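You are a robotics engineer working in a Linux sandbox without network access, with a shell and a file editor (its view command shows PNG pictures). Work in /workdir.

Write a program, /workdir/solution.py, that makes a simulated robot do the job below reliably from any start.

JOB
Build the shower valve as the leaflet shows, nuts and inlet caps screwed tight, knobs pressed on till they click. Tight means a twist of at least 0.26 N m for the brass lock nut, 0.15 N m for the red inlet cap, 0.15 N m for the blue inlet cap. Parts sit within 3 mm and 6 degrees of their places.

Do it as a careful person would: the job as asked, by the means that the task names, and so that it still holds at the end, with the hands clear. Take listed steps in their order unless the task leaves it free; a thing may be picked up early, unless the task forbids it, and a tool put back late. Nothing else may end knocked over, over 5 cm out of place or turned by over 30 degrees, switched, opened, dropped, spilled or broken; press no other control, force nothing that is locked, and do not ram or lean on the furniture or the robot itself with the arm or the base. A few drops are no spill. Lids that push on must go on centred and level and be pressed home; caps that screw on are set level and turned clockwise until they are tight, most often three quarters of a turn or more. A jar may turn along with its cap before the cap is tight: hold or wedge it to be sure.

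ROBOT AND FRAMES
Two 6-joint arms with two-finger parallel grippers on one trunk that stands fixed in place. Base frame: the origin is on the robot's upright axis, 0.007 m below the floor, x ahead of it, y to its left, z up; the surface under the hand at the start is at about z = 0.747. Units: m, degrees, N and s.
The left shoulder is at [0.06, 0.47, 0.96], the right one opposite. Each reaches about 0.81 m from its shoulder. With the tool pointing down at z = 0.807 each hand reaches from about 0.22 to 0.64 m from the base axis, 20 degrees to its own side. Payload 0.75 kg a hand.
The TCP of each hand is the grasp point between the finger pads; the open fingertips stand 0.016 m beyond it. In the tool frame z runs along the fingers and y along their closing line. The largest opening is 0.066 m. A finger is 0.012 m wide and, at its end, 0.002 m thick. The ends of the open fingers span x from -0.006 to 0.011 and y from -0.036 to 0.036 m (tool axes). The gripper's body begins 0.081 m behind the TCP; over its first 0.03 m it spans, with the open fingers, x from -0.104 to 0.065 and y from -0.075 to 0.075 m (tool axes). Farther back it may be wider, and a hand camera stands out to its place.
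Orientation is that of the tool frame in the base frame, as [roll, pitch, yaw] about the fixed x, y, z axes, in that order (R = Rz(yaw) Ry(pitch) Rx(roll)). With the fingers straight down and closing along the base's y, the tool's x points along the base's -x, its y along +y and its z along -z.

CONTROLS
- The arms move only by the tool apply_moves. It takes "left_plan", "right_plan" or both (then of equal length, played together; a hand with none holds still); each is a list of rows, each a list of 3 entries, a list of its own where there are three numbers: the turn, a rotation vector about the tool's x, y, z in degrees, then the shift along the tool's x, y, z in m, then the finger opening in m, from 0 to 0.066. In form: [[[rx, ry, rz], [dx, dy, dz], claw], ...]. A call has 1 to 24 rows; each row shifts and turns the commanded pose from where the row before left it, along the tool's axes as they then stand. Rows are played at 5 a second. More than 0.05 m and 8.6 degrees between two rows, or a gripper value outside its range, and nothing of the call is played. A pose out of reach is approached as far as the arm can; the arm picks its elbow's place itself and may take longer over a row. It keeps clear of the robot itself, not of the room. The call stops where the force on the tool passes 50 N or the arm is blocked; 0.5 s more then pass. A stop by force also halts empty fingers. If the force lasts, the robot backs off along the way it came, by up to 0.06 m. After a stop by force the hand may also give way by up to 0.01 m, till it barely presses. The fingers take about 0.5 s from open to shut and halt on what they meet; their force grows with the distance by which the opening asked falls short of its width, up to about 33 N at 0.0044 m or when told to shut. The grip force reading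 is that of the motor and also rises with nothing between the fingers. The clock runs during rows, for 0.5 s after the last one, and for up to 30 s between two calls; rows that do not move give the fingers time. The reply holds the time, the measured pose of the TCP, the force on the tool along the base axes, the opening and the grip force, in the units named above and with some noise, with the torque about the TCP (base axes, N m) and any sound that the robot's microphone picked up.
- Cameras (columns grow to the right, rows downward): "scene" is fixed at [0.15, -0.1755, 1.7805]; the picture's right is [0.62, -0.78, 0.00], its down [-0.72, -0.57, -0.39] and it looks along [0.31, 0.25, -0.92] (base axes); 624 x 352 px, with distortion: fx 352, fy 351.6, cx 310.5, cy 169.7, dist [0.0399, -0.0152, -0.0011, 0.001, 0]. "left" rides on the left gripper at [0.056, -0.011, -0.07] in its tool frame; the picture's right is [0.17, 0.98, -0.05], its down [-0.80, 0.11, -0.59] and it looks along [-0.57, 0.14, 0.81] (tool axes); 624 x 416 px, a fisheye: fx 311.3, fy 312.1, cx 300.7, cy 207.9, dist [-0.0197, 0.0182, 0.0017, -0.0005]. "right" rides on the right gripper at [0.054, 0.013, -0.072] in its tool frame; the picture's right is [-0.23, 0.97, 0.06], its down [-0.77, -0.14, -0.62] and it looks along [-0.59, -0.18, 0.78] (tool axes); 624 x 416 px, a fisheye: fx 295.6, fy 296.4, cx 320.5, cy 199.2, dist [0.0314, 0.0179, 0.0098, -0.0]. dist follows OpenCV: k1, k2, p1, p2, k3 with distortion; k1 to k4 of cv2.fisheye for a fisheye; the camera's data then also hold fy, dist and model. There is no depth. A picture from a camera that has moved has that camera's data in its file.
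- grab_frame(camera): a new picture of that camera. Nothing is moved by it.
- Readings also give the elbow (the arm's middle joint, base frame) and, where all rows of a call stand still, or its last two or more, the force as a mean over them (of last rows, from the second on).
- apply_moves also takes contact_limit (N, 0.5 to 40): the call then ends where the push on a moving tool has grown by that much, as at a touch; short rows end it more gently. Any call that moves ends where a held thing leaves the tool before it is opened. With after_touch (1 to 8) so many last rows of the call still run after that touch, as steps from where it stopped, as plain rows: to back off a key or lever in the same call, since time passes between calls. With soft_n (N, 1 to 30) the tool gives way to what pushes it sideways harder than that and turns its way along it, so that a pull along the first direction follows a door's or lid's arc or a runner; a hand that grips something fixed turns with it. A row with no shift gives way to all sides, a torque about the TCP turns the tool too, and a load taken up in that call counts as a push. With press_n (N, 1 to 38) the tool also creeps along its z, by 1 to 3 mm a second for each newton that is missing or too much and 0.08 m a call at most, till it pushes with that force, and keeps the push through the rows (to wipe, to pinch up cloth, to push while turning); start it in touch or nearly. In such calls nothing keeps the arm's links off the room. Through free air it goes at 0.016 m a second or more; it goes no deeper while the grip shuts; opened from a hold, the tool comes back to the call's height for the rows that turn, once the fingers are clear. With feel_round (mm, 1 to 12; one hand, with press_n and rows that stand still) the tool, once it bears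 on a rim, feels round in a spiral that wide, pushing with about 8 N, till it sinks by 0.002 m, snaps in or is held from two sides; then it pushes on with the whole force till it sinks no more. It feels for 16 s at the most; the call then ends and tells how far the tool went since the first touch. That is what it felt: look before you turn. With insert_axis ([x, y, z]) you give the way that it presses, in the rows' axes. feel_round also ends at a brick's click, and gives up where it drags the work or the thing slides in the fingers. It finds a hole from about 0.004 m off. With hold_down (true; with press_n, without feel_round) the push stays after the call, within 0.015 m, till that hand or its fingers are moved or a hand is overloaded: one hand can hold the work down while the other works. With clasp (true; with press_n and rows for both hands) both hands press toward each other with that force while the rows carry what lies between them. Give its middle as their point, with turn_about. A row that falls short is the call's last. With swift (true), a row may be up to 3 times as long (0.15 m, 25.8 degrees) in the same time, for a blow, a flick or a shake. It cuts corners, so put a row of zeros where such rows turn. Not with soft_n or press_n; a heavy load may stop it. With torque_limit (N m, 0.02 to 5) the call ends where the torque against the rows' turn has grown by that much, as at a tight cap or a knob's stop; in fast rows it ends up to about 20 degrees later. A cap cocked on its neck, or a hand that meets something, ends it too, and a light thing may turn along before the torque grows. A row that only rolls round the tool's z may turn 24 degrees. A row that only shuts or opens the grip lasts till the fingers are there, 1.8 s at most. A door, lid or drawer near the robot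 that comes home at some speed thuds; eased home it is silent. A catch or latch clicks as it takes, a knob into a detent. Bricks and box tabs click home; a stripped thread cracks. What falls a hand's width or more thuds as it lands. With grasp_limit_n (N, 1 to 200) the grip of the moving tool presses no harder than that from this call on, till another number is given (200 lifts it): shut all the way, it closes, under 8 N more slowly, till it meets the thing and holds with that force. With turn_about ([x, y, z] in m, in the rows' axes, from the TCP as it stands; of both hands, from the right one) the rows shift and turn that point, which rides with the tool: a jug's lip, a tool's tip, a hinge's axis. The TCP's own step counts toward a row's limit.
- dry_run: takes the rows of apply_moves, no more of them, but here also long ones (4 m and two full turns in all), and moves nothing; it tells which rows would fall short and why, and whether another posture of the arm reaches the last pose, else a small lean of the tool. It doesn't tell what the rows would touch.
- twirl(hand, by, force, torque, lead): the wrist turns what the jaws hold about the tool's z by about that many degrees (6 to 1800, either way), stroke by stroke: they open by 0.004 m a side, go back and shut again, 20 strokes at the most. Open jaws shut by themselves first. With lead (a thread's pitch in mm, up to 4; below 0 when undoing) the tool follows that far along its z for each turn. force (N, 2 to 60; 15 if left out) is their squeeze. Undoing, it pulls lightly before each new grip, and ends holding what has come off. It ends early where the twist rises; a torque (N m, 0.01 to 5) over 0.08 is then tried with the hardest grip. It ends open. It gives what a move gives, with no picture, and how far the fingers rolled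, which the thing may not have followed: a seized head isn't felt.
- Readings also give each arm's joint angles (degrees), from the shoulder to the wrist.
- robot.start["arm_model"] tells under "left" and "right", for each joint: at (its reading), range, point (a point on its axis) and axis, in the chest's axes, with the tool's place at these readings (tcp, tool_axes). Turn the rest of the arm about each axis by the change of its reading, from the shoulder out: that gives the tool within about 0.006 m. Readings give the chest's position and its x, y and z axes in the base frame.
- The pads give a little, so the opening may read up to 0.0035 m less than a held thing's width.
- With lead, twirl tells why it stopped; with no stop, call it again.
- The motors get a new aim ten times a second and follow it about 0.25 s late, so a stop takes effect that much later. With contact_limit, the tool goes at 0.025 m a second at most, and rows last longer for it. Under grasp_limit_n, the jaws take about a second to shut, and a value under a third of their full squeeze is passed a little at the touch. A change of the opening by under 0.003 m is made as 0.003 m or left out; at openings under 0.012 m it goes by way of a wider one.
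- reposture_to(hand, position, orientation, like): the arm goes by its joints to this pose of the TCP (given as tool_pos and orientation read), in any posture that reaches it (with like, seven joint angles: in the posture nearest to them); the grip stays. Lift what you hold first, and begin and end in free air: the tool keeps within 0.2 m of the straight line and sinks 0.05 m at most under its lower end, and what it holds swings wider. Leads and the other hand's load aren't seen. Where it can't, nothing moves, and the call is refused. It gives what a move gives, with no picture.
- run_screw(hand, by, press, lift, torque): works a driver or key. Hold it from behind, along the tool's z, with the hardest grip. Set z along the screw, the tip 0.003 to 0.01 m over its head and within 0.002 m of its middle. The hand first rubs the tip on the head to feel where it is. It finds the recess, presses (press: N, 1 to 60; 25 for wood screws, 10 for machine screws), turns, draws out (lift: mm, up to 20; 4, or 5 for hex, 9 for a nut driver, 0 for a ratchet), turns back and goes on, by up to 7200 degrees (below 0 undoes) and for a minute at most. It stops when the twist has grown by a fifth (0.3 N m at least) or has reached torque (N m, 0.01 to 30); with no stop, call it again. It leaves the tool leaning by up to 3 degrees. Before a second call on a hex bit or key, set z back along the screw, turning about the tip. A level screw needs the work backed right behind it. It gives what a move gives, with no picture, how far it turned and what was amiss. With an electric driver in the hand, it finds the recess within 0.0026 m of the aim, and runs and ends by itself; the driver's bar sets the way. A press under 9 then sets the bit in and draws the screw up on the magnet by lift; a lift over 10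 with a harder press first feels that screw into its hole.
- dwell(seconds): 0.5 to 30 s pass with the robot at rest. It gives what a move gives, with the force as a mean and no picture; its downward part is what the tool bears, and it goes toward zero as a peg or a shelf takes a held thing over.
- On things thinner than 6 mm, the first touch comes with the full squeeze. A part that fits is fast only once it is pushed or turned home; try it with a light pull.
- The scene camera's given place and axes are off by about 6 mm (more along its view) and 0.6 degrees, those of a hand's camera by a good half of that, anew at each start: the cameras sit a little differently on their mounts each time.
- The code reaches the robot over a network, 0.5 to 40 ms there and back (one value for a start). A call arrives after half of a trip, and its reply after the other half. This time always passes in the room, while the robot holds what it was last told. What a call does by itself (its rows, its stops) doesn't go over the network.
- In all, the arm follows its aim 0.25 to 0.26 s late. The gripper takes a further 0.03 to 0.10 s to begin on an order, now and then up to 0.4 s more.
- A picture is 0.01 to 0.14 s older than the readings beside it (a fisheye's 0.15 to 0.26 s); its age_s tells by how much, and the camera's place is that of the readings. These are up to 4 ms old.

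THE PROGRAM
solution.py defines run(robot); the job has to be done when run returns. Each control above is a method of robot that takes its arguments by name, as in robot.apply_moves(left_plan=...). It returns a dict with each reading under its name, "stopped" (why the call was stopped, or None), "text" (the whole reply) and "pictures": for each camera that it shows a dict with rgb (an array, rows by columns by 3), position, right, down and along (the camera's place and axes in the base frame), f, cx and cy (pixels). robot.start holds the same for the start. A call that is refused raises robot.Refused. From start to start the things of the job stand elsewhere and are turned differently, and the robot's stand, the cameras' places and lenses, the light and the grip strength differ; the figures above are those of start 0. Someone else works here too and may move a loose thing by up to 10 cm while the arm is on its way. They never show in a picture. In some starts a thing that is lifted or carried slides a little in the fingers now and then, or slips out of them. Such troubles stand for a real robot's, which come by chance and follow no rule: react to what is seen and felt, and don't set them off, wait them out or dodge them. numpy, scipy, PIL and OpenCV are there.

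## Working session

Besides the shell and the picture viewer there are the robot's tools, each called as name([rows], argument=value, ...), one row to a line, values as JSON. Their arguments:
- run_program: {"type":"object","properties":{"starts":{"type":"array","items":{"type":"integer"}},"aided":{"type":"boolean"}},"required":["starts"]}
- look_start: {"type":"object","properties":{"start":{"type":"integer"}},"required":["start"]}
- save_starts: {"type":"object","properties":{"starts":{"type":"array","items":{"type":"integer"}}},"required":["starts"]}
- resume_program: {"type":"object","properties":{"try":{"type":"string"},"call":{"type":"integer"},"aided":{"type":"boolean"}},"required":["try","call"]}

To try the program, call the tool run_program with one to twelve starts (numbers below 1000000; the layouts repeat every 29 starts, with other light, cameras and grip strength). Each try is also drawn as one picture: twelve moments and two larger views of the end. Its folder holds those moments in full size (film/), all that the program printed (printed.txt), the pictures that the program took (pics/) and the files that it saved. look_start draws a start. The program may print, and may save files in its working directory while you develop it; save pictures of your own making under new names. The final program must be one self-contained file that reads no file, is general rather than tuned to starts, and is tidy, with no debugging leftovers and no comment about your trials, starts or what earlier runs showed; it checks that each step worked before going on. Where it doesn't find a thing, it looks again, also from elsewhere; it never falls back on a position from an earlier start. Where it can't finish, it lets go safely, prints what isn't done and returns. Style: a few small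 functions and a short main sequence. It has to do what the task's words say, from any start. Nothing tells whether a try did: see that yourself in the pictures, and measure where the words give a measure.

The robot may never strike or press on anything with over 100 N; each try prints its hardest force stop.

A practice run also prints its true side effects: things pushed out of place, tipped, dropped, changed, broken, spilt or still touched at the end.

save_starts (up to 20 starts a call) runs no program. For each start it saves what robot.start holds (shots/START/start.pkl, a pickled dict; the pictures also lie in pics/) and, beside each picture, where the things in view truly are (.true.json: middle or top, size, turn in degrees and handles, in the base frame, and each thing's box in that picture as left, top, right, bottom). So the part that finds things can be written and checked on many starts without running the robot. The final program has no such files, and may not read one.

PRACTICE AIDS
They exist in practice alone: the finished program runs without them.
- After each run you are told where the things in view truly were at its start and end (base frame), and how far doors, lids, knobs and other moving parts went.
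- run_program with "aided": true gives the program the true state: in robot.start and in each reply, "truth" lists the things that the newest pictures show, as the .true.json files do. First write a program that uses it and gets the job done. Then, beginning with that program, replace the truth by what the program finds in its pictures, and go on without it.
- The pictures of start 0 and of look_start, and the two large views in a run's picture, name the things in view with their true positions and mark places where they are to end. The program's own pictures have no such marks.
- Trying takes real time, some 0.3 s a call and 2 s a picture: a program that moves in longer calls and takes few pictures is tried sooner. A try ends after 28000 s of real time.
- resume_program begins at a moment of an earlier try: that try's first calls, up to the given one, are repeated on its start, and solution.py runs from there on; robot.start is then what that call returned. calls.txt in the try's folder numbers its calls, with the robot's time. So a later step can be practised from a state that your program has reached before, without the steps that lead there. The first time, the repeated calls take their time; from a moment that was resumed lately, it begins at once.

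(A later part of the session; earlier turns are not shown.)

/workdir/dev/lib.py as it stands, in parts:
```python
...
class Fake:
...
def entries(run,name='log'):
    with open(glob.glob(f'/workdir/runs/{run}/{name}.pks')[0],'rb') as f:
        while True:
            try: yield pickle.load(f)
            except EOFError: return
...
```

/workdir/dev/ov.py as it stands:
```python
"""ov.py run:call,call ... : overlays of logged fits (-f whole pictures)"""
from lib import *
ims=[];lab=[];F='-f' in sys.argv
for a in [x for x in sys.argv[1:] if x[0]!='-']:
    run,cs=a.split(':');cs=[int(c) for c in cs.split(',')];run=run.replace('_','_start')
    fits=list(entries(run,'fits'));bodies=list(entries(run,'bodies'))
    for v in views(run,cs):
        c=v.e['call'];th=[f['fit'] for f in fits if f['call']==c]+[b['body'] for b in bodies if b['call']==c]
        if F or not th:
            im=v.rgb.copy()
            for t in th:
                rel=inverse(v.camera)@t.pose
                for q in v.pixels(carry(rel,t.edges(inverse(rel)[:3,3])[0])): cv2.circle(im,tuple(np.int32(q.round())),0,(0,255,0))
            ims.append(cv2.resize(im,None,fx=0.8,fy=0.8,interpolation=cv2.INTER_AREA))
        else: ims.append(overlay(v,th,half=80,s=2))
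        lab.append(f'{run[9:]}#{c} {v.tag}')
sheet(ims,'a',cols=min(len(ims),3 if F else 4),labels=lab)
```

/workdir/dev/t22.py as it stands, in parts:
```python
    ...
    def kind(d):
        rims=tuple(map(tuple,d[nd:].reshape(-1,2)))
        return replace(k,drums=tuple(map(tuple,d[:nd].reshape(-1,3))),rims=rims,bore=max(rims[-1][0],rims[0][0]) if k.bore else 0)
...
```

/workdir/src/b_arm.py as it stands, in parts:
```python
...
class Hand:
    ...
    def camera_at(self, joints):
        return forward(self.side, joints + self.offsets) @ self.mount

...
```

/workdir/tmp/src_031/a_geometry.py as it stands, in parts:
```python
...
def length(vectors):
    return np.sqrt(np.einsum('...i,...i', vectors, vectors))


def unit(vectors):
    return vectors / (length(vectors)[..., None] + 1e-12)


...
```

View /workdir/tmp/a.png

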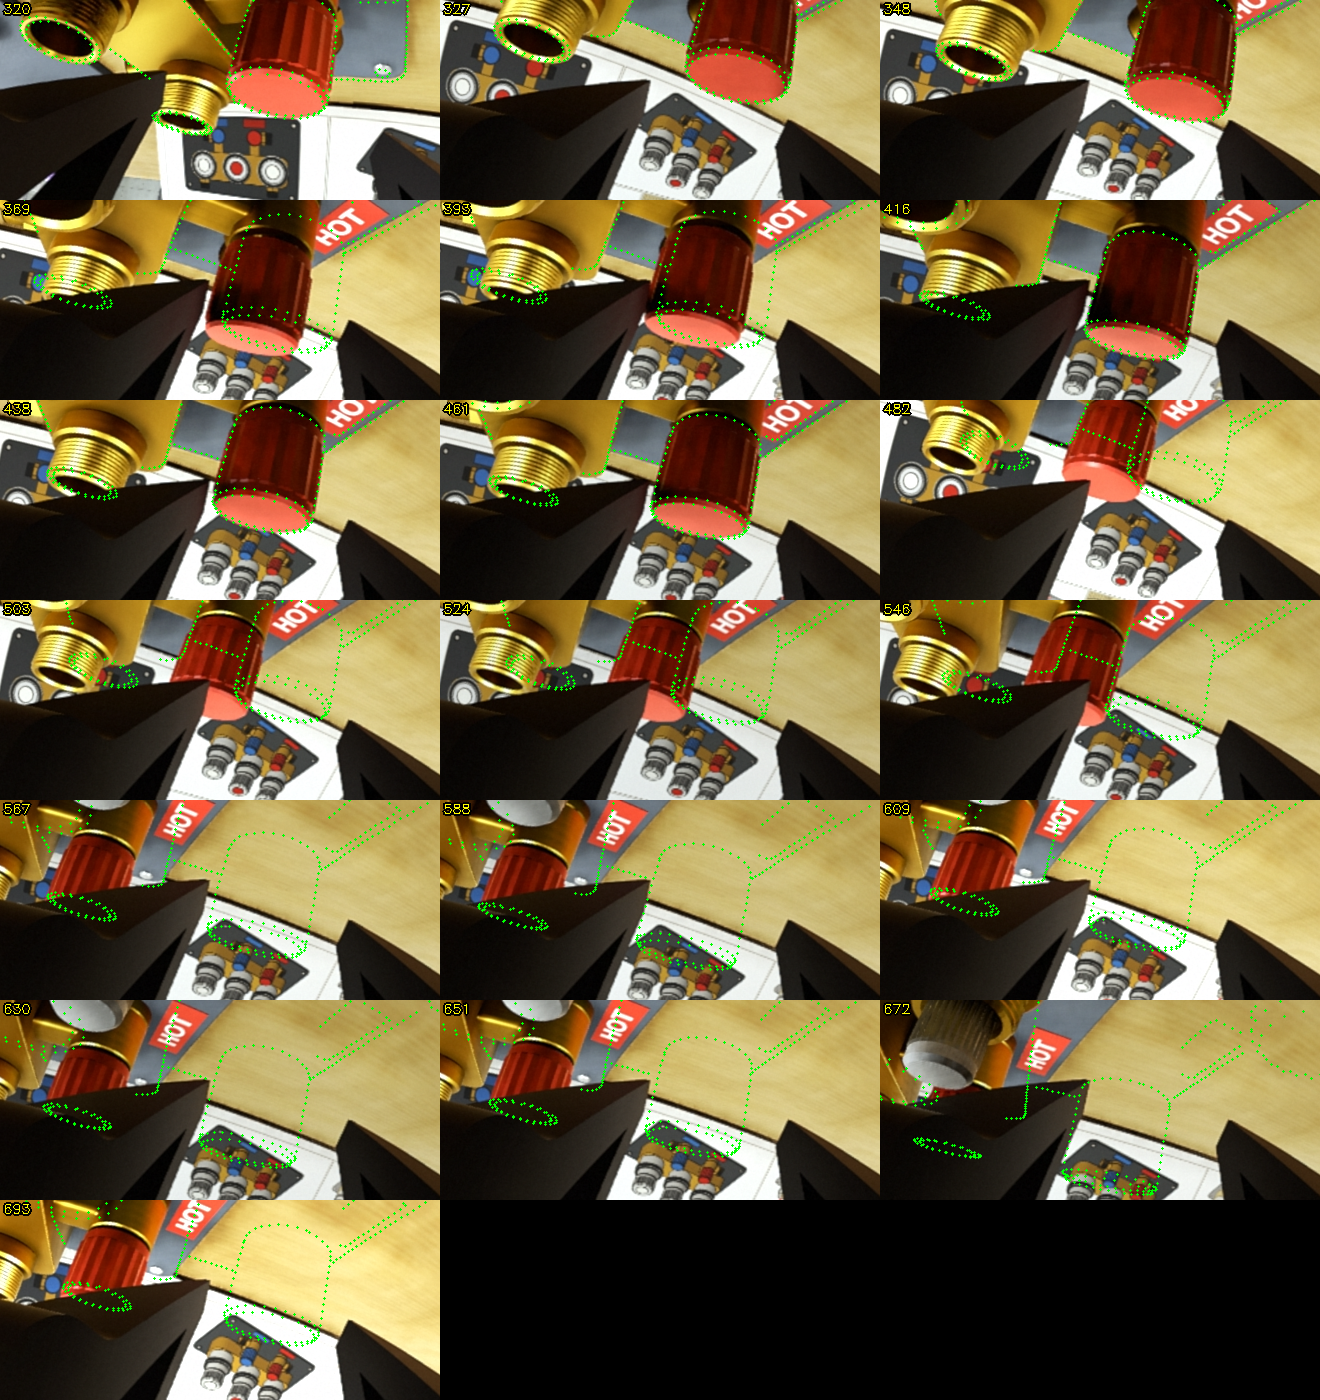

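```bash
cd /workdir/dev && cat > t37.py <<'E'
from t34 import *
for run in sys.argv[1:]:
    E={e['call']:e for e in entries(run)};o=[]
    for f in entries(run,'fits'):
        if f['who']=='look_at_seat':
            e=E[f['call']];cam=Fake(e).camera_at(e['joints']);ray=unit(f['guess'].middle-cam[:3,3]);off=(f['fit'].middle-f['guess'].middle)/MM
            o.append('%s %.1f/%d/%d'%(f['fit'].kind.name.split()[-1][:3],length(off-ray*(off@ray)),off@ray,100*f['fit'].score))
    print(run,', '.join(o))
E
python t37.py 031_start10 031_start20 031_start22; python lg.py 031_start20 2 2 -v | cut -c1-250 | grep -v '^      '; python lg.py 031_start20 11 13 -v | grep -E '^[0-9]|leg|exam'
```

```text
031_start10 str 1.1/1/92, str 1.2/0/92, cap 0.2/-1/82, cap 0.8/0/80, cap 1.3/0/85, cap 0.4/0/86, car 0.7/0/70, car 0.6/0/77, car 0.7/0/70, nut 0.4/-2/77, nut 0.5/-1/84, nut 0.8/-1/77, nut 0.3/0/83, nut 0.7/-1/80, nut 0.6/0/84, rin 0.4/0/78, sle 1.7/7/74, sle 0.1/0/67, sle 0.8/-1/64, sle 0.8/1/84, rin 1.1/1/80, rin 1.2/2/80, rin 0.8/2/87, kno 0.4/0/81, kno 1.1/-2/73, kno 0.3/-1/75
031_start20 str 0.2/0/85, str 0.4/0/87, cap 2.7/-2/56, cap 0.1/0/87, cap 0.4/0/86, cap 0.4/0/85, car 0.7/0/76, car 0.7/0/77, car 0.4/0/63, nut 0.5/0/74, nut 0.8/0/79, nut 0.9/-1/88, nut 0.7/-1/85, nut 0.6/1/84, nut 0.8/0/89, rin 0.4/0/85, sle 0.3/0/72, sle 1.7/-1/62, sle 0.4/0/80, rin 0.1/2/82, rin 0.5/1/74, rin 0.1/0/73, kno 1.0/-1/75, kno 1.6/-1/79, kno 0.9/0/80
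031_start22 str 0.5/0/91, str 0.7/0/91, cap 0.2/-1/83, cap 0.1/-1/87, cap 0.2/-1/87, cap 0.3/-1/87, car 0.5/0/59, car 0.5/0/77, car 0.1/0/61, nut 0.3/-2/80, nut 0.2/-1/78, nut 0.4/-1/86, nut 0.5/-1/84, nut 0.9/-1/83, nut 0.9/-1/84, rin 0.8/0/84, sle 0.9/0/69, sle 0.3/0/58, sle 0.6/2/82, rin 0.6/1/66, rin 2.0/0/76, rin 0.3/1/82, kno 2.2/0/79, kno 1.6/-2/80, kno 0.7/-1/85
== 031_start20
2 red cap #219
  exam #229 2.4,1.4,-2.1 t 87.8 s 0.83 at 607.1,479.3 low 0.7
  leg left cost 0.4 lean 88 yaws 20 120 dist 0.55 0.44 STOP 410.0,210.0,753.3 cpu 20.5
  appr #232 -1.1,0.0,1.9 t 87.6 s 0.75 w 65.6
  insp #240 -0.2,0.3,-0.8 t 87.3 s 0.86 w 25.3
  insp #243 0.0,0.2,-0.1 t 89.2 s 0.81 w 25.3
  lower #245 0:1.1,-0.3,15.6/1 0:0.8,-0.3,10.8/2 0:0.9,0.2,6.0/1 0:1.2,-0.0,3.6/6 0:1.4,-0.2,3.6/11 0:1.4,-0.4,3.4/5 
  exam #264 -1.0,0.1,-0.7 t 89.6 s 0.81 at 410.4,209.7 low -0.5
  leg left cost 2.2 lean -64 yaws -60 130 dist 0.44 0.54  cpu 0.6
  appr #267 0.4,-0.5,-0.3 t 90.6 s 0.80 w 65.9
  insp #276 0.5,-0.4,0.3 t 89.2 s 0.83 w 25.0
  insp #281 -0.0,0.1,0.4 t 0.5 s 0.91 w 25.0
  insp #285 0.0,0.1,-0.0 t 0.5 s 0.88 w 25.0
  lower #286 0:0.3,-0.5,14.6/1 0:0.5,-0.6,8.9/2 0:0.4,-0.9,6.4/4 0:1.5,-0.8,6.7/10 5:2.9,-2.6,6.2/4 10:2.6,-1.6,6.4/6 0:2.6,-1.6,6.2/0 
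  insp #297 0.0,0.1,0.1 t 0.8 s 0.84 w 25.0
  lower #301 0:-0.2,-1.0,15.5/2 0:0.6,-1.2,11.0/1 0:0.6,-1.1,7.0/2 0:1.6,-0.8,6.7/9 5:1.6,-1.1,6.2/4 10:3.4,-1.9,6.3/7 0:3.4,-2.2,6.2/0 
  insp #312 -0.0,-0.3,-0.4 t 0.5 s 0.86 w 25.0
  lower #316 0:-1.9,-0.8,17.1/2 0:-1.0,-0.6,13.6/1 0:-1.4,-0.6,9.7/2 0:-0.7,-0.8,6.0/2 0:0.8,-1.0,5.9/9 5:0.6,-1.1,5.7/7 10:1.7,-1.9,5.8/6 0:1.7,-1.9,5.7/0 
  insp #330 0.0,0.0,0.1 t 91.0 s 0.86 w 25.0
  lower #332 0:0.3,1.3,14.8/1 0:0.3,1.2,10.6/2 0:1.2,0.9,8.0/1 0:0.6,0.5,6.2/6 0:1.0,0.3,6.2/12 0:0.9,0.1,6.3/3 
!! Trying again: the red cap does not go home.
  exam #351 -7.4,0.2,-0.4 t 89.2 s 0.82 at 404.3,209.5 low -1.7
  leg left cost 2.8 lean -52 yaws 120 -150 dist 0.43 0.54  cpu 0.6
  appr #355 -0.8,0.8,-0.2 t 91.8 s 0.80 w 65.9
  insp #361 -0.8,0.4,-0.3 t 90.1 s 0.83 w 25.0
  insp #366 -0.1,0.1,0.4 t 1.4 s 0.81 w 25.0
  insp #370 -0.1,0.1,0.2 t 0.3 s 0.87 w 25.0
  lower #372 0:0.3,0.4,16.8/3 0:1.2,-0.3,16.7/7 5:0.9,-1.5,16.5/5 10:0.1,-0.8,16.2/7 0:0.0,-1.1,16.4/3 
  insp #381 -0.0,0.0,0.1 t 0.4 s 0.86 w 25.0
  lower #385 0:-0.2,-0.7,17.4/3 0:0.9,-1.3,17.5/7 5:-0.1,-1.3,17.1/6 10:-1.2,-1.0,17.0/9 0:-1.5,-0.9,17.0/2 
  insp #394 0.1,-0.1,-0.1 t 0.1 s 0.85 w 25.0
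  lower #398 0:-0.8,-1.6,17.1/4 0:0.4,-2.5,17.4/7 5:-0.4,-2.3,17.0/6 10:-1.8,-1.3,16.9/7 0:-1.8,-1.8,17.0/1 
  insp #409 -0.0,0.5,-0.1 t 93.2 s 0.82 w 25.0
  lower #412 0:-0.0,-0.9,14.0/1 0:-0.3,-0.7,8.6/1 0:-0.2,-0.7,5.9/6 0:0.0,-0.8,5.9/10 0:0.1,-1.0,5.7/4 
!! Trying again: the red cap does not go home.
  exam #431 1.6,-0.9,0.7 t 89.9 s 0.81 at 405.1,208.4 low -1.1
  leg left cost 2.2 lean 64 yaws 120 -60 dist 0.43 0.54  cpu 0.7
  appr #435 -0.2,-0.2,0.8 t 90.7 s 0.78 w 65.9
  insp #441 -0.4,0.6,0.0 t 87.1 s 0.80 w 25.0
  insp #445 0.2,0.0,-0.0 t 1.0 s 0.76 w 25.0
  insp #449 -0.1,0.1,-0.1 t 0.7 s 0.76 w 25.0
  lower #453 0:-1.4,-0.4,15.5/1 0:-2.1,-0.5,11.0/2 0:-1.6,-0.4,7.4/1 0:-0.7,-0.7,5.3/4 0:-0.3,-0.6,5.3/8 5:-0.0,-0.2,1.1/2 5:0.2,-0.2,1.2/13 10:0.2,-0.3,1.3/19 0:0.1,-0.4,1.1/3 
  look #467 -0.8,2.9,-1.7 t 1.1 s 0.56 w 65.9
2t red cap #467
  stroke left 300 lean 0
[b-1.5,1.2,-0.1]   look #470 -0.2,0.0,0.5 t 1.2 s 0.87 w 65.9
[b-0.1,-0.8,-0.1] 140:0.01 130:0.05 120:0.00 110:-0.01 100:0.02 90:0.06 80:0.00 70:0.02 60:0.03 50:0.05 40:0.04 30:0.05 20:0.06 10:0.02 0:-0.02 350:0.00 340:-0.03 330:0.03 320:-0.01 310:0.04 300:0.01 290:0.01 280:0.02 270:0.00 260:0.05 250:0.00 240:0
11 sleeve #1720
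  exam #1731 -0.2,-1.3,0.2 t 0.6 s 0.75 at 536.3,-365.0 low 0.1
  leg right cost 0.0 lean 0 yaws 0 0 dist 0.49 0.53 STOP 350.0,-30.0,762.1 cpu 10.9
  exam #1745 21.3,18.0,-0.5 t 83.9 s 0.08 at 557.6,-346.9 low -3.1
  exam #1764 -0.2,-0.3,0.1 t 0.7 s 0.72 at 467.6,-406.5 low -0.9
  leg right cost 0.0 lean 0 yaws 0 0 dist 0.41 0.53 STOP 350.0,-30.0,762.1 cpu 12.0
  exam #1797 0.3,-0.2,0.3 t 0.9 s 0.74 at 350.4,-29.0 low -1.4
  leg left cost 0.8 lean 12 yaws 0 0 dist 0.58 0.60  cpu 1.3
12 sleeve #1837
  exam #1848 -0.1,-0.8,1.9 t 0.8 s 0.83 at 533.0,-159.9 low 8.3
  leg right cost 1.8 lean 36 yaws -30 -10 dist 0.57 0.69  cpu 1.4
13 sleeve #1889
  exam #1899 -0.8,-0.7,0.5 t 0.7 s 0.77 at 623.8,-236.8 low 0.9
  leg right cost 0.9 lean 24 yaws 0 0 dist 0.61 0.64  cpu 0.5
```

```bash
cd /workdir/dev && python ov.py 031_20:229,264,267,276,351,355,361,431,435,441,467,470; cp ../tmp/a.png ../tmp/b.png; python ov.py 031_20:285,370,449 -f
```

```text
Traceback (most recent call last):
  File "/workdir/dev/ov.py", line 15, in <module>
    else: ims.append(overlay(v,th,half=80,s=2))
                     ~~~~~~~^^^^^^^^^^^^^^^^^^
  File "/workdir/dev/lib.py", line 65, in overlay
    rel=c@t.pose;p,_=t.edges(inverse(rel)[:3,3])
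                     ~~~~~~~^^^^^^^^^^^^^^^^^^^^
  File "/workdir/src/e_parts.py", line 89, in edges
    shown = self.exposed(points, eye)
  File "/workdir/src/e_parts.py", line 85, in exposed
    return ~self.host.hides(carry(self.pose, points * self.size), carry(self.pose, eye))
            ~~~~~~~~~~~~~~~^^^^^^^^^^^^^^^^^^^^^^^^^^^^^^^^^^^^^^^^^^^^^^^^^^^^^^^^^^^^^
  File "/workdir/src/d_body.py", line 87, in hides
    return hidden(*(carry(inverse(self.pose), some) / self.size for some in (points, eye)), self.slabs)
                                                                                            ^^^^^^^^^^
  File "/workdir/src/d_body.py", line 65, in slabs
    return BODY_SLABS + [slab for (kind, place), height in self.fittings.items()
                                                           ^^^^^^^^^^^^^
AttributeError: 'Body' object has no attribute 'fittings'
Traceback (most recent call last):
  File "/workdir/dev/ov.py", line 13, in <module>
    for q in v.pixels(carry(rel,t.edges(inverse(rel)[:3,3])[0])): cv2.circle(im,tuple(np.int32(q.round())),0,(0,255,0))
                                ~~~~~~~^^^^^^^^^^^^^^^^^^^^
  File "/workdir/src/d_body.py", line 71, in edges
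    shown = ~flank & ~hidden(self.points, eye, self.slabs)
                                               ^^^^^^^^^^
  File "/workdir/src/d_body.py", line 65, in slabs
    return BODY_SLABS + [slab for (kind, place), height in self.fittings.items()
                                                           ^^^^^^^^^^^^^
AttributeError: 'Body' object has no attribute 'fittings'
```

View /workdir/tmp/b.png

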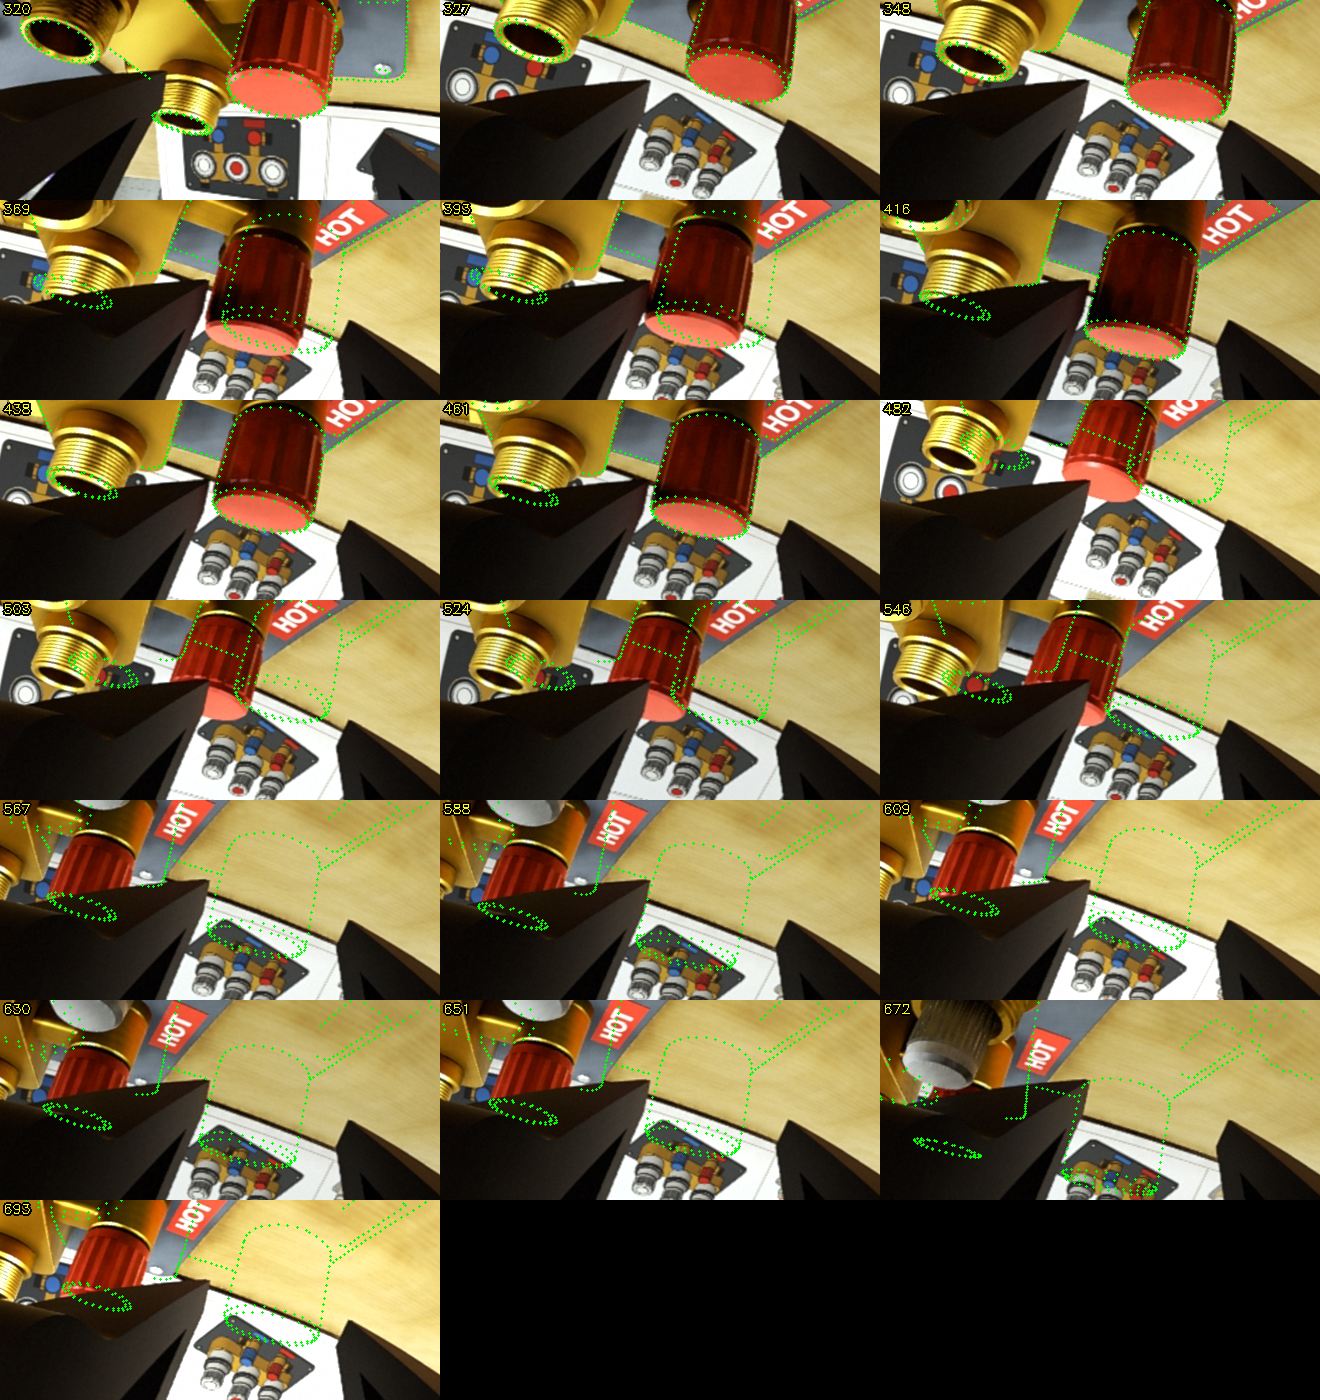

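View /workdir/tmp/a.png

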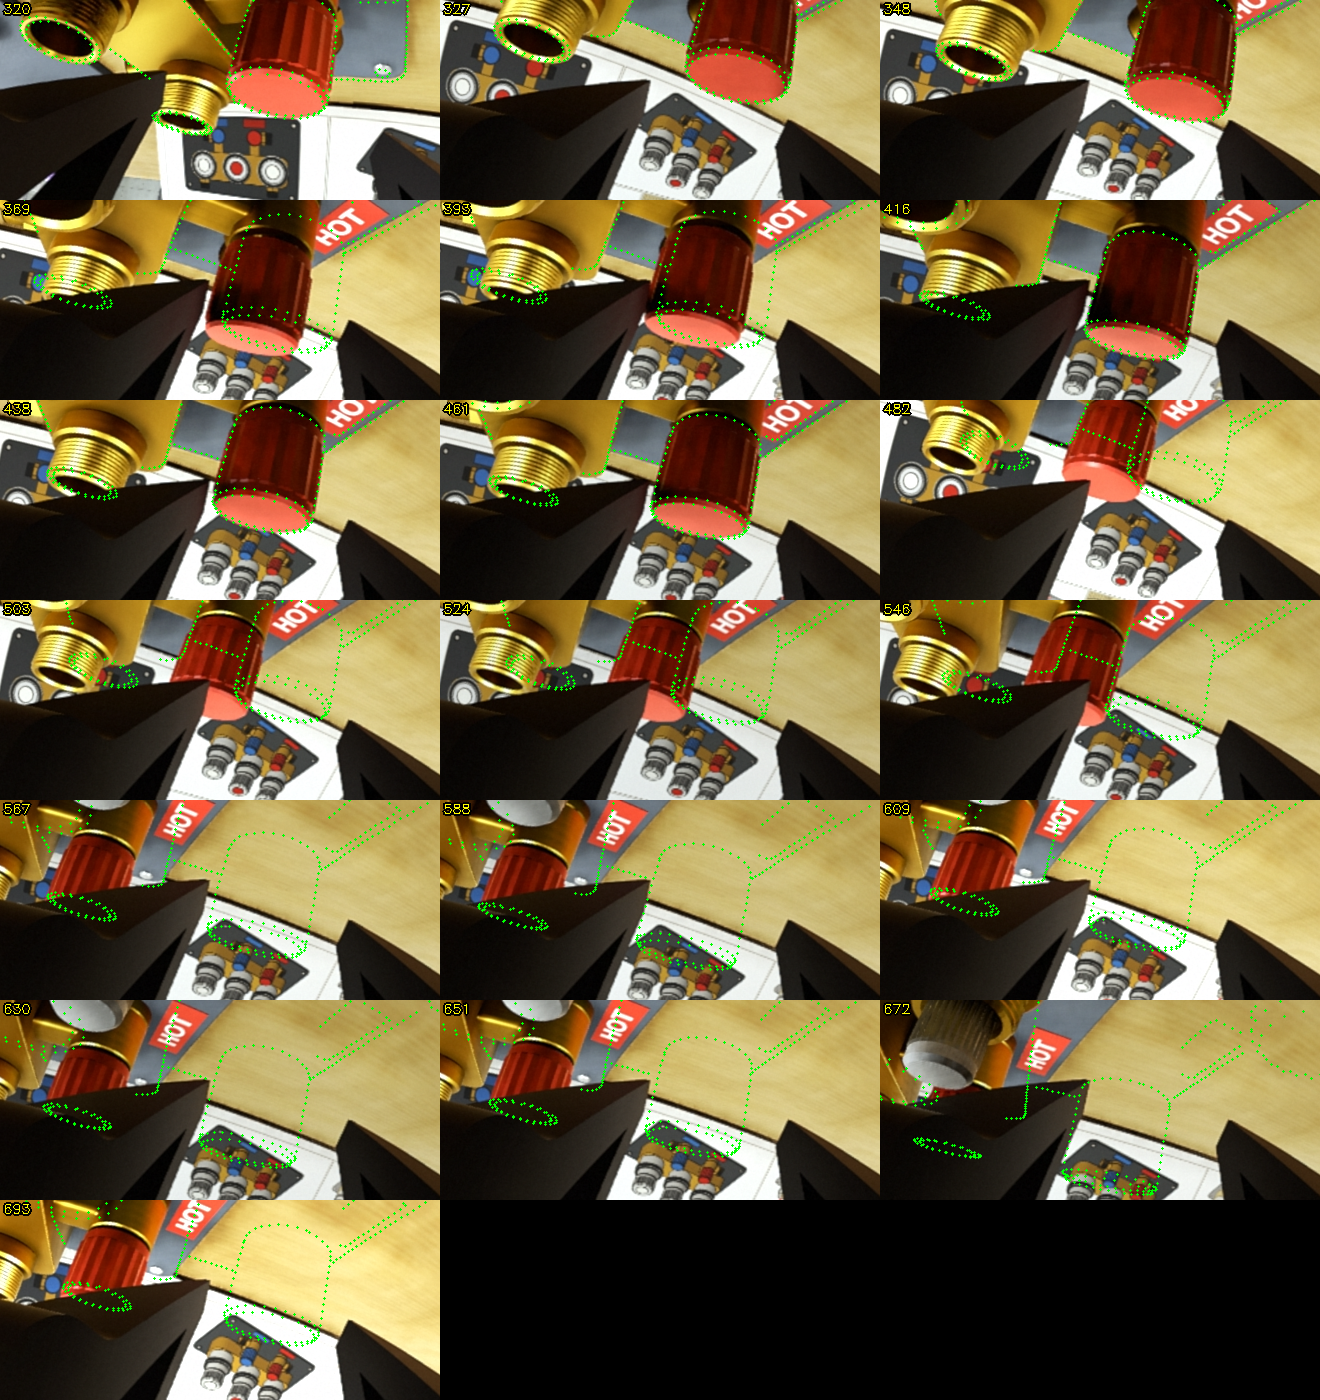

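```bash
cd /workdir && wc -l src/*.py && cat src/a_geometry.py src/b_arm.py
```

```text
   75 src/a_geometry.py
  207 src/b_arm.py
  173 src/c_view.py
  201 src/d_body.py
  216 src/e_parts.py
  209 src/f_bench.py
  200 src/g_handling.py
  168 src/h_build.py
   10 src/z_main.py
 1459 total
"""Builds the shower valve of the leaflet with two soft arms and their hand cameras."""
import itertools
from dataclasses import dataclass, replace
from functools import cache, cached_property

import cv2
import numpy as np
from scipy.optimize import least_squares
from scipy.spatial.transform import Rotation

MM, DEG = 0.001, np.pi / 180
X, Y, UP = np.eye(3)


class Trouble(Exception):
    """A step did not work."""


# ---------------------------------------------------------------- geometry

def turn(vector):
    return cv2.Rodrigues(np.asarray(vector, float))[0]


def turn_of(rotation):
    return Rotation.from_matrix(rotation[:3, :3]).as_rotvec()


def frame(rotation=np.eye(3), at=(0, 0, 0)):
    pose = np.eye(4)
    pose[:3, :3], pose[:3, 3] = rotation, at
    return pose


def inverse(pose):
    return frame(pose[:3, :3].T, -pose[:3, :3].T @ pose[:3, 3])


def carry(pose, points):
    return np.asarray(points) @ pose[:3, :3].T + pose[:3, 3]


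def nudged(pose, shift, spin=(0, 0, 0)):
    """The pose shifted, and turned about its own origin, both in the outer axes."""
    return frame(turn(spin) @ pose[:3, :3], pose[:3, 3] + shift)


def gap(pose, other):
    """The shift and turn that lead from the other pose to this one."""
    return np.r_[pose[:3, 3] - other[:3, 3], turn_of(pose[:3, :3] @ other[:3, :3].T)]


def length(vectors):
    return np.sqrt(np.einsum('...i,...i', vectors, vectors))


def unit(vectors):
    return vectors / (length(vectors)[..., None] + 1e-12)


def swing(a, b):
    """The shortest turn from direction a to direction b."""
    axis = np.cross(a, b)
    return unit(axis) * np.arctan2(length(axis), a @ b)


def tilt(pose):
    return np.arccos(np.clip(pose[2, 2], -1, 1))


def pointing(at, yaw, lean=0.0):
    """A tool pose with the fingers down, then swung by lean toward the direction yaw."""
    return frame(turn(UP * yaw) @ turn(Y * (np.pi - lean)), at)


# ---------------------------------------------------------------- arms

SHOULDER = {'left': np.array([0.06, 0.47, 0.96]), 'right': np.array([0.06, -0.47, 0.96])}
UPPER_ARM, FOREARM, WRIST_TO_TCP = np.array([0.06, 0, 0.3]), 0.3, 0.1997
JOINT_RANGE = np.array([[-120, -100, 30, -150, 8, -165], [120, 67, 172, 150, 120, 165]]) * DEG
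STIFFNESS = np.array([100, 265, 227, 60, 60, 10.4])
OPEN, FINGERTIP = 0.066, 0.016
# Cross sections of a finger in the tool frame (mm): x from and to, y from and to beyond its pad, z.
FINGER = np.array([(-1.4, 8.4, 0, 2.5, 16), (-10.5, 13.7, 2.6, 13.5, -10), (-19.5, 19, 5.2, 24.5, -35),
                   (-24, 29, 6, 26, -50), (-30, 29, 6, 26, -65), (-30, 24, 6, 30, -81)])


def forward(side, joints):
    """The tool pose at these joint angles."""
    upper = turn(UP * joints[0]) @ turn(Y * joints[1])
    fore = upper @ turn(Y * joints[2])
    tool = fore @ turn(UP * joints[3]) @ turn(Y * joints[4]) @ turn(UP * joints[5])
    return frame(tool, SHOULDER[side] + upper @ UPPER_ARM + FOREARM * fore[:, 2] + WRIST_TO_TCP * tool[:, 2])


def joints_for(side, pose):
    """The joint angles for a tool pose; the arm is stretched where the pose is too far."""
    wrist = pose[:3, 3] - WRIST_TO_TCP * pose[:3, 2] - SHOULDER[side]
    upper, crank = length(UPPER_ARM), np.arctan2(UPPER_ARM[0], UPPER_ARM[2])
    bend = np.arccos(np.clip((wrist @ wrist - upper ** 2 - FOREARM ** 2) / (2 * upper * FOREARM), -1, 1))
    waist = np.arctan2(wrist[1], wrist[0])
    lift = (np.arctan2(length(wrist[:2]), wrist[2]) - crank
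            - np.arctan2(FOREARM * np.sin(bend), upper + FOREARM * np.cos(bend)))
    rest = (turn(UP * waist) @ turn(Y * (lift + bend + crank))).T @ pose[:3, :3]
    return np.array([waist, lift, bend + crank, np.arctan2(rest[1, 2], rest[0, 2]),
                     np.arccos(np.clip(rest[2, 2], -1, 1)), np.arctan2(rest[2, 1], -rest[2, 0])])


def aim_for(side, joints, senses, push):
    """The aim that brings the joints there against sag and against friction in these senses, pressing down so."""
    pose = forward(side, joints)
    stretch = length((carry(pose, -0.15 * UP) - SHOULDER[side])[:2]) - 0.5
    lead = senses * [0.08, 1.15 + 1.7 * stretch, 0.27, 0.08, 0.12, 0.1] - [0, 1.47 + 3.2 * stretch, 0, 0, 0, 0]
    if push:
        levers = [(forward(side, joints + 0.001 * axis) - pose)[2, 3] / 0.001 for axis in np.eye(6)]
        return joints + lead * DEG - push * np.array(levers) / STIFFNESS
    return joints + lead * DEG


def path_between(side, start, end, step, twist):
    """Tool poses from one posture to another, with all joints turning evenly."""
    distance = length(gap(forward(side, end), forward(side, start))[:3])
    count = int(max(distance / step, abs(end - start).max() / twist)) + 1
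    return [forward(side, joints) for joints in np.linspace(start, end, count + 1)]


def line(start, end):
    """Poses along the straight way from one pose to another."""
    shift, spin = np.split(gap(end, start), 2)
    return [nudged(start, k * shift, k * spin) for k in np.linspace(0, 1, int(length(shift) / 0.02) + 2)[1:]]


@cache
def hull(opening):
    """Points on the fingers and on the front of the gripper's body, in the tool frame."""
    points = list(itertools.product(np.linspace(-45, 35, 9), np.linspace(-75, 75, 16), [-81]))
    points += itertools.product(np.linspace(-104, 65, 18), np.linspace(-30, 30, 7), [-76, -110])
    for z in np.r_[16:-20:-3, -20:-82:-6]:
        x0, x1, y0, y1 = (np.interp(-z, -FINGER[:, 4], column) for column in FINGER.T[:4])
        across = np.linspace(y0, y1, 3) + opening / 2 / MM
        points += itertools.product(np.linspace(x0, x1, 5), np.r_[across, -across], [z])
    return np.array(points) * MM


def rows_along(poses, claw):
    """Rows for apply_moves that lead from each pose to the next."""
    rows = []
    for start, end in zip(poses, poses[1:]):
        shift, spin = np.split(gap(end, start), 2)
        count = int(max(length(shift) / 0.049, length(spin) / (8.5 * DEG))) + 1
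        for k in range(count):
            axes = turn(spin * k / count) @ start[:3, :3]
            rows.append([list(spin @ axes / count / DEG), list(shift @ axes / count), claw])
    return rows


class Hand:
    """One arm. Its poses are true ones: the readings corrected by the calibrated joint offsets."""

    def __init__(self, robot, side):
        self.robot, self.side, self.reply = robot, side, robot.start
        self.offsets = np.zeros(6)
        self.given_mount = inverse(self.read_pose) @ camera_pose(robot.start['pictures'][side])
        self.mount = self.given_mount
        self.senses = np.zeros(6)
        self.aim = aim_for(side, self.joints, self.senses, 0)
        self.claw, self.sounds = OPEN, ''

    def reading(self, name):
        return np.array(self.reply[f'{self.side}_{name}'])

    @property
    def read_pose(self):
        rotation = Rotation.from_euler('xyz', self.reading('orientation'), degrees=True)
        return frame(rotation.as_matrix(), self.reading('tool_pos'))

    @property
    def joints(self):
        return joints_for(self.side, self.read_pose)

    @property
    def pose(self):
        return forward(self.side, self.joints + self.offsets)

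    def camera_at(self, joints):
        return forward(self.side, joints + self.offsets) @ self.mount

    def bearing(self, point):
        """The direction from the shoulder to a point."""
        return np.arctan2(*(point[:2] - SHOULDER[self.side][:2])[::-1])

    def margins(self, pose):
        """How many degrees each joint stays from the ends of its range at a pose."""
        joints = joints_for(self.side, pose) - self.offsets
        return np.minimum(joints - JOINT_RANGE[0], JOINT_RANGE[1] - joints) / DEG

    def reaches(self, pose):
        return (self.margins(pose) > [0, 3, 2, 0, 7, 0]).all()

    def eased(self, pose):
        """The pose, leant outward about the TCP as far as the arm needs to reach it."""
        across = turn(UP * self.bearing(pose[:3, 3]))[:, 1]
        for _ in range(45):
            bend, wrist = self.margins(pose)[[2, 4]]
            if bend > -2 or wrist < 0:
                break
            pose = nudged(pose, 0, -across * DEG)
        return pose

    def call(self, control, **arguments):
        self.reply = getattr(self.robot, control)(**arguments)
        self.sounds += str(self.reply.get('heard', ''))
        return self.reply

    def rest(self, count):
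        return [[[0, 0, 0], [0, 0, 0], self.claw]] * count

    def play(self, rows, **options):
        for first in range(0, len(rows), 24):
            if self.call('apply_moves', **{self.side + '_plan': rows[first:first + 24]}, **options)['stopped']:
                self.senses = np.zeros(6)
                self.aim = aim_for(self.side, self.joints, self.senses, 0)
                break
        return self.reply

    def move(self, *poses, push=None, step=0.04, pause=1, **options):
        """Moves through the poses: in touch with a push (N), else freely, learning from where the hand lands."""
        way, aims, run = [self.joints], [self.aim], 0
        for pose in poses:
            way.append(joints_for(self.side, pose) - self.offsets)
            leg = way[-1] - way[-2]
            run = leg[1] + run * (run * leg[1] >= 0)
            self.senses = np.clip(self.senses + leg / (0.12 * DEG), -1, 1)
            aims.append(aim_for(self.side, way[-1], self.senses, push))
        legs = [path_between(self.side, *leg, step, 8.4 * DEG) for leg in itertools.pairwise(aims)]
        self.aim = aims[-1]
        self.play([row for leg in legs for row in rows_along(leg, self.claw)] + self.rest(pause), **options)
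        if push is None and not self.reply['stopped'] and self.reading('wrist_force')[2] < 7:
            miss = self.joints - way[-1]
            trust = np.interp(min(abs(run), (run + miss[1]) * np.sign(run)) / DEG, [0.1, 0.4, 2], [0, 0.4, 0.8])
            miss[1] = trust / 0.3 * (miss[1] + miss[2] / 2) - miss[2] / 2
            self.aim = self.aim + 0.3 * miss
        return self.reply

    def glide(self, pose, **options):
        return self.move(*map(self.eased, line(self.pose, pose)), **options)

    def travel(self, pose, height):
        """Goes up to the height, over to the pose and down to it."""
        def raised(low):
            return nudged(low, UP * max(0, height - low[2, 3]))

        rise, fall = line(self.pose, raised(self.pose)), line(raised(pose), pose)
        ends = (joints_for(self.side, self.eased(raised(end))) for end in (self.pose, pose))
        over = [raised(between) for between in path_between(self.side, *ends, 0.07, 15 * DEG)[1:]]
        return self.move(*map(self.eased, rise + over + fall))

    def settle(self, pose, within=1 * MM, tries=4):
        """Repeats small moves until the TCP rests at the pose; tells whether it does."""
        for _ in range(tries):
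            self.glide(pose, step=0.008)
            miss = gap(pose, self.pose)
            if length(miss[:2]) < within and abs(miss[2]) < 1.3 * within:
                return True
        return False

    def relax(self):
        """Stops pressing on whatever the hand touches."""
        self.senses = np.zeros(6)
        self.move(self.pose, push=0, step=6 * MM)

    def grip(self, opening):
        self.claw = opening
        self.play(self.rest(2))

    def look(self):
        self.call('dwell', seconds=0.5)
        picture = self.robot.grab_frame(camera=self.side)['pictures'][self.side]
        joints = joints_for(self.side, camera_pose(picture) @ inverse(self.given_mount))
        return HandView(picture, self, joints, float(self.reading('width')))
```

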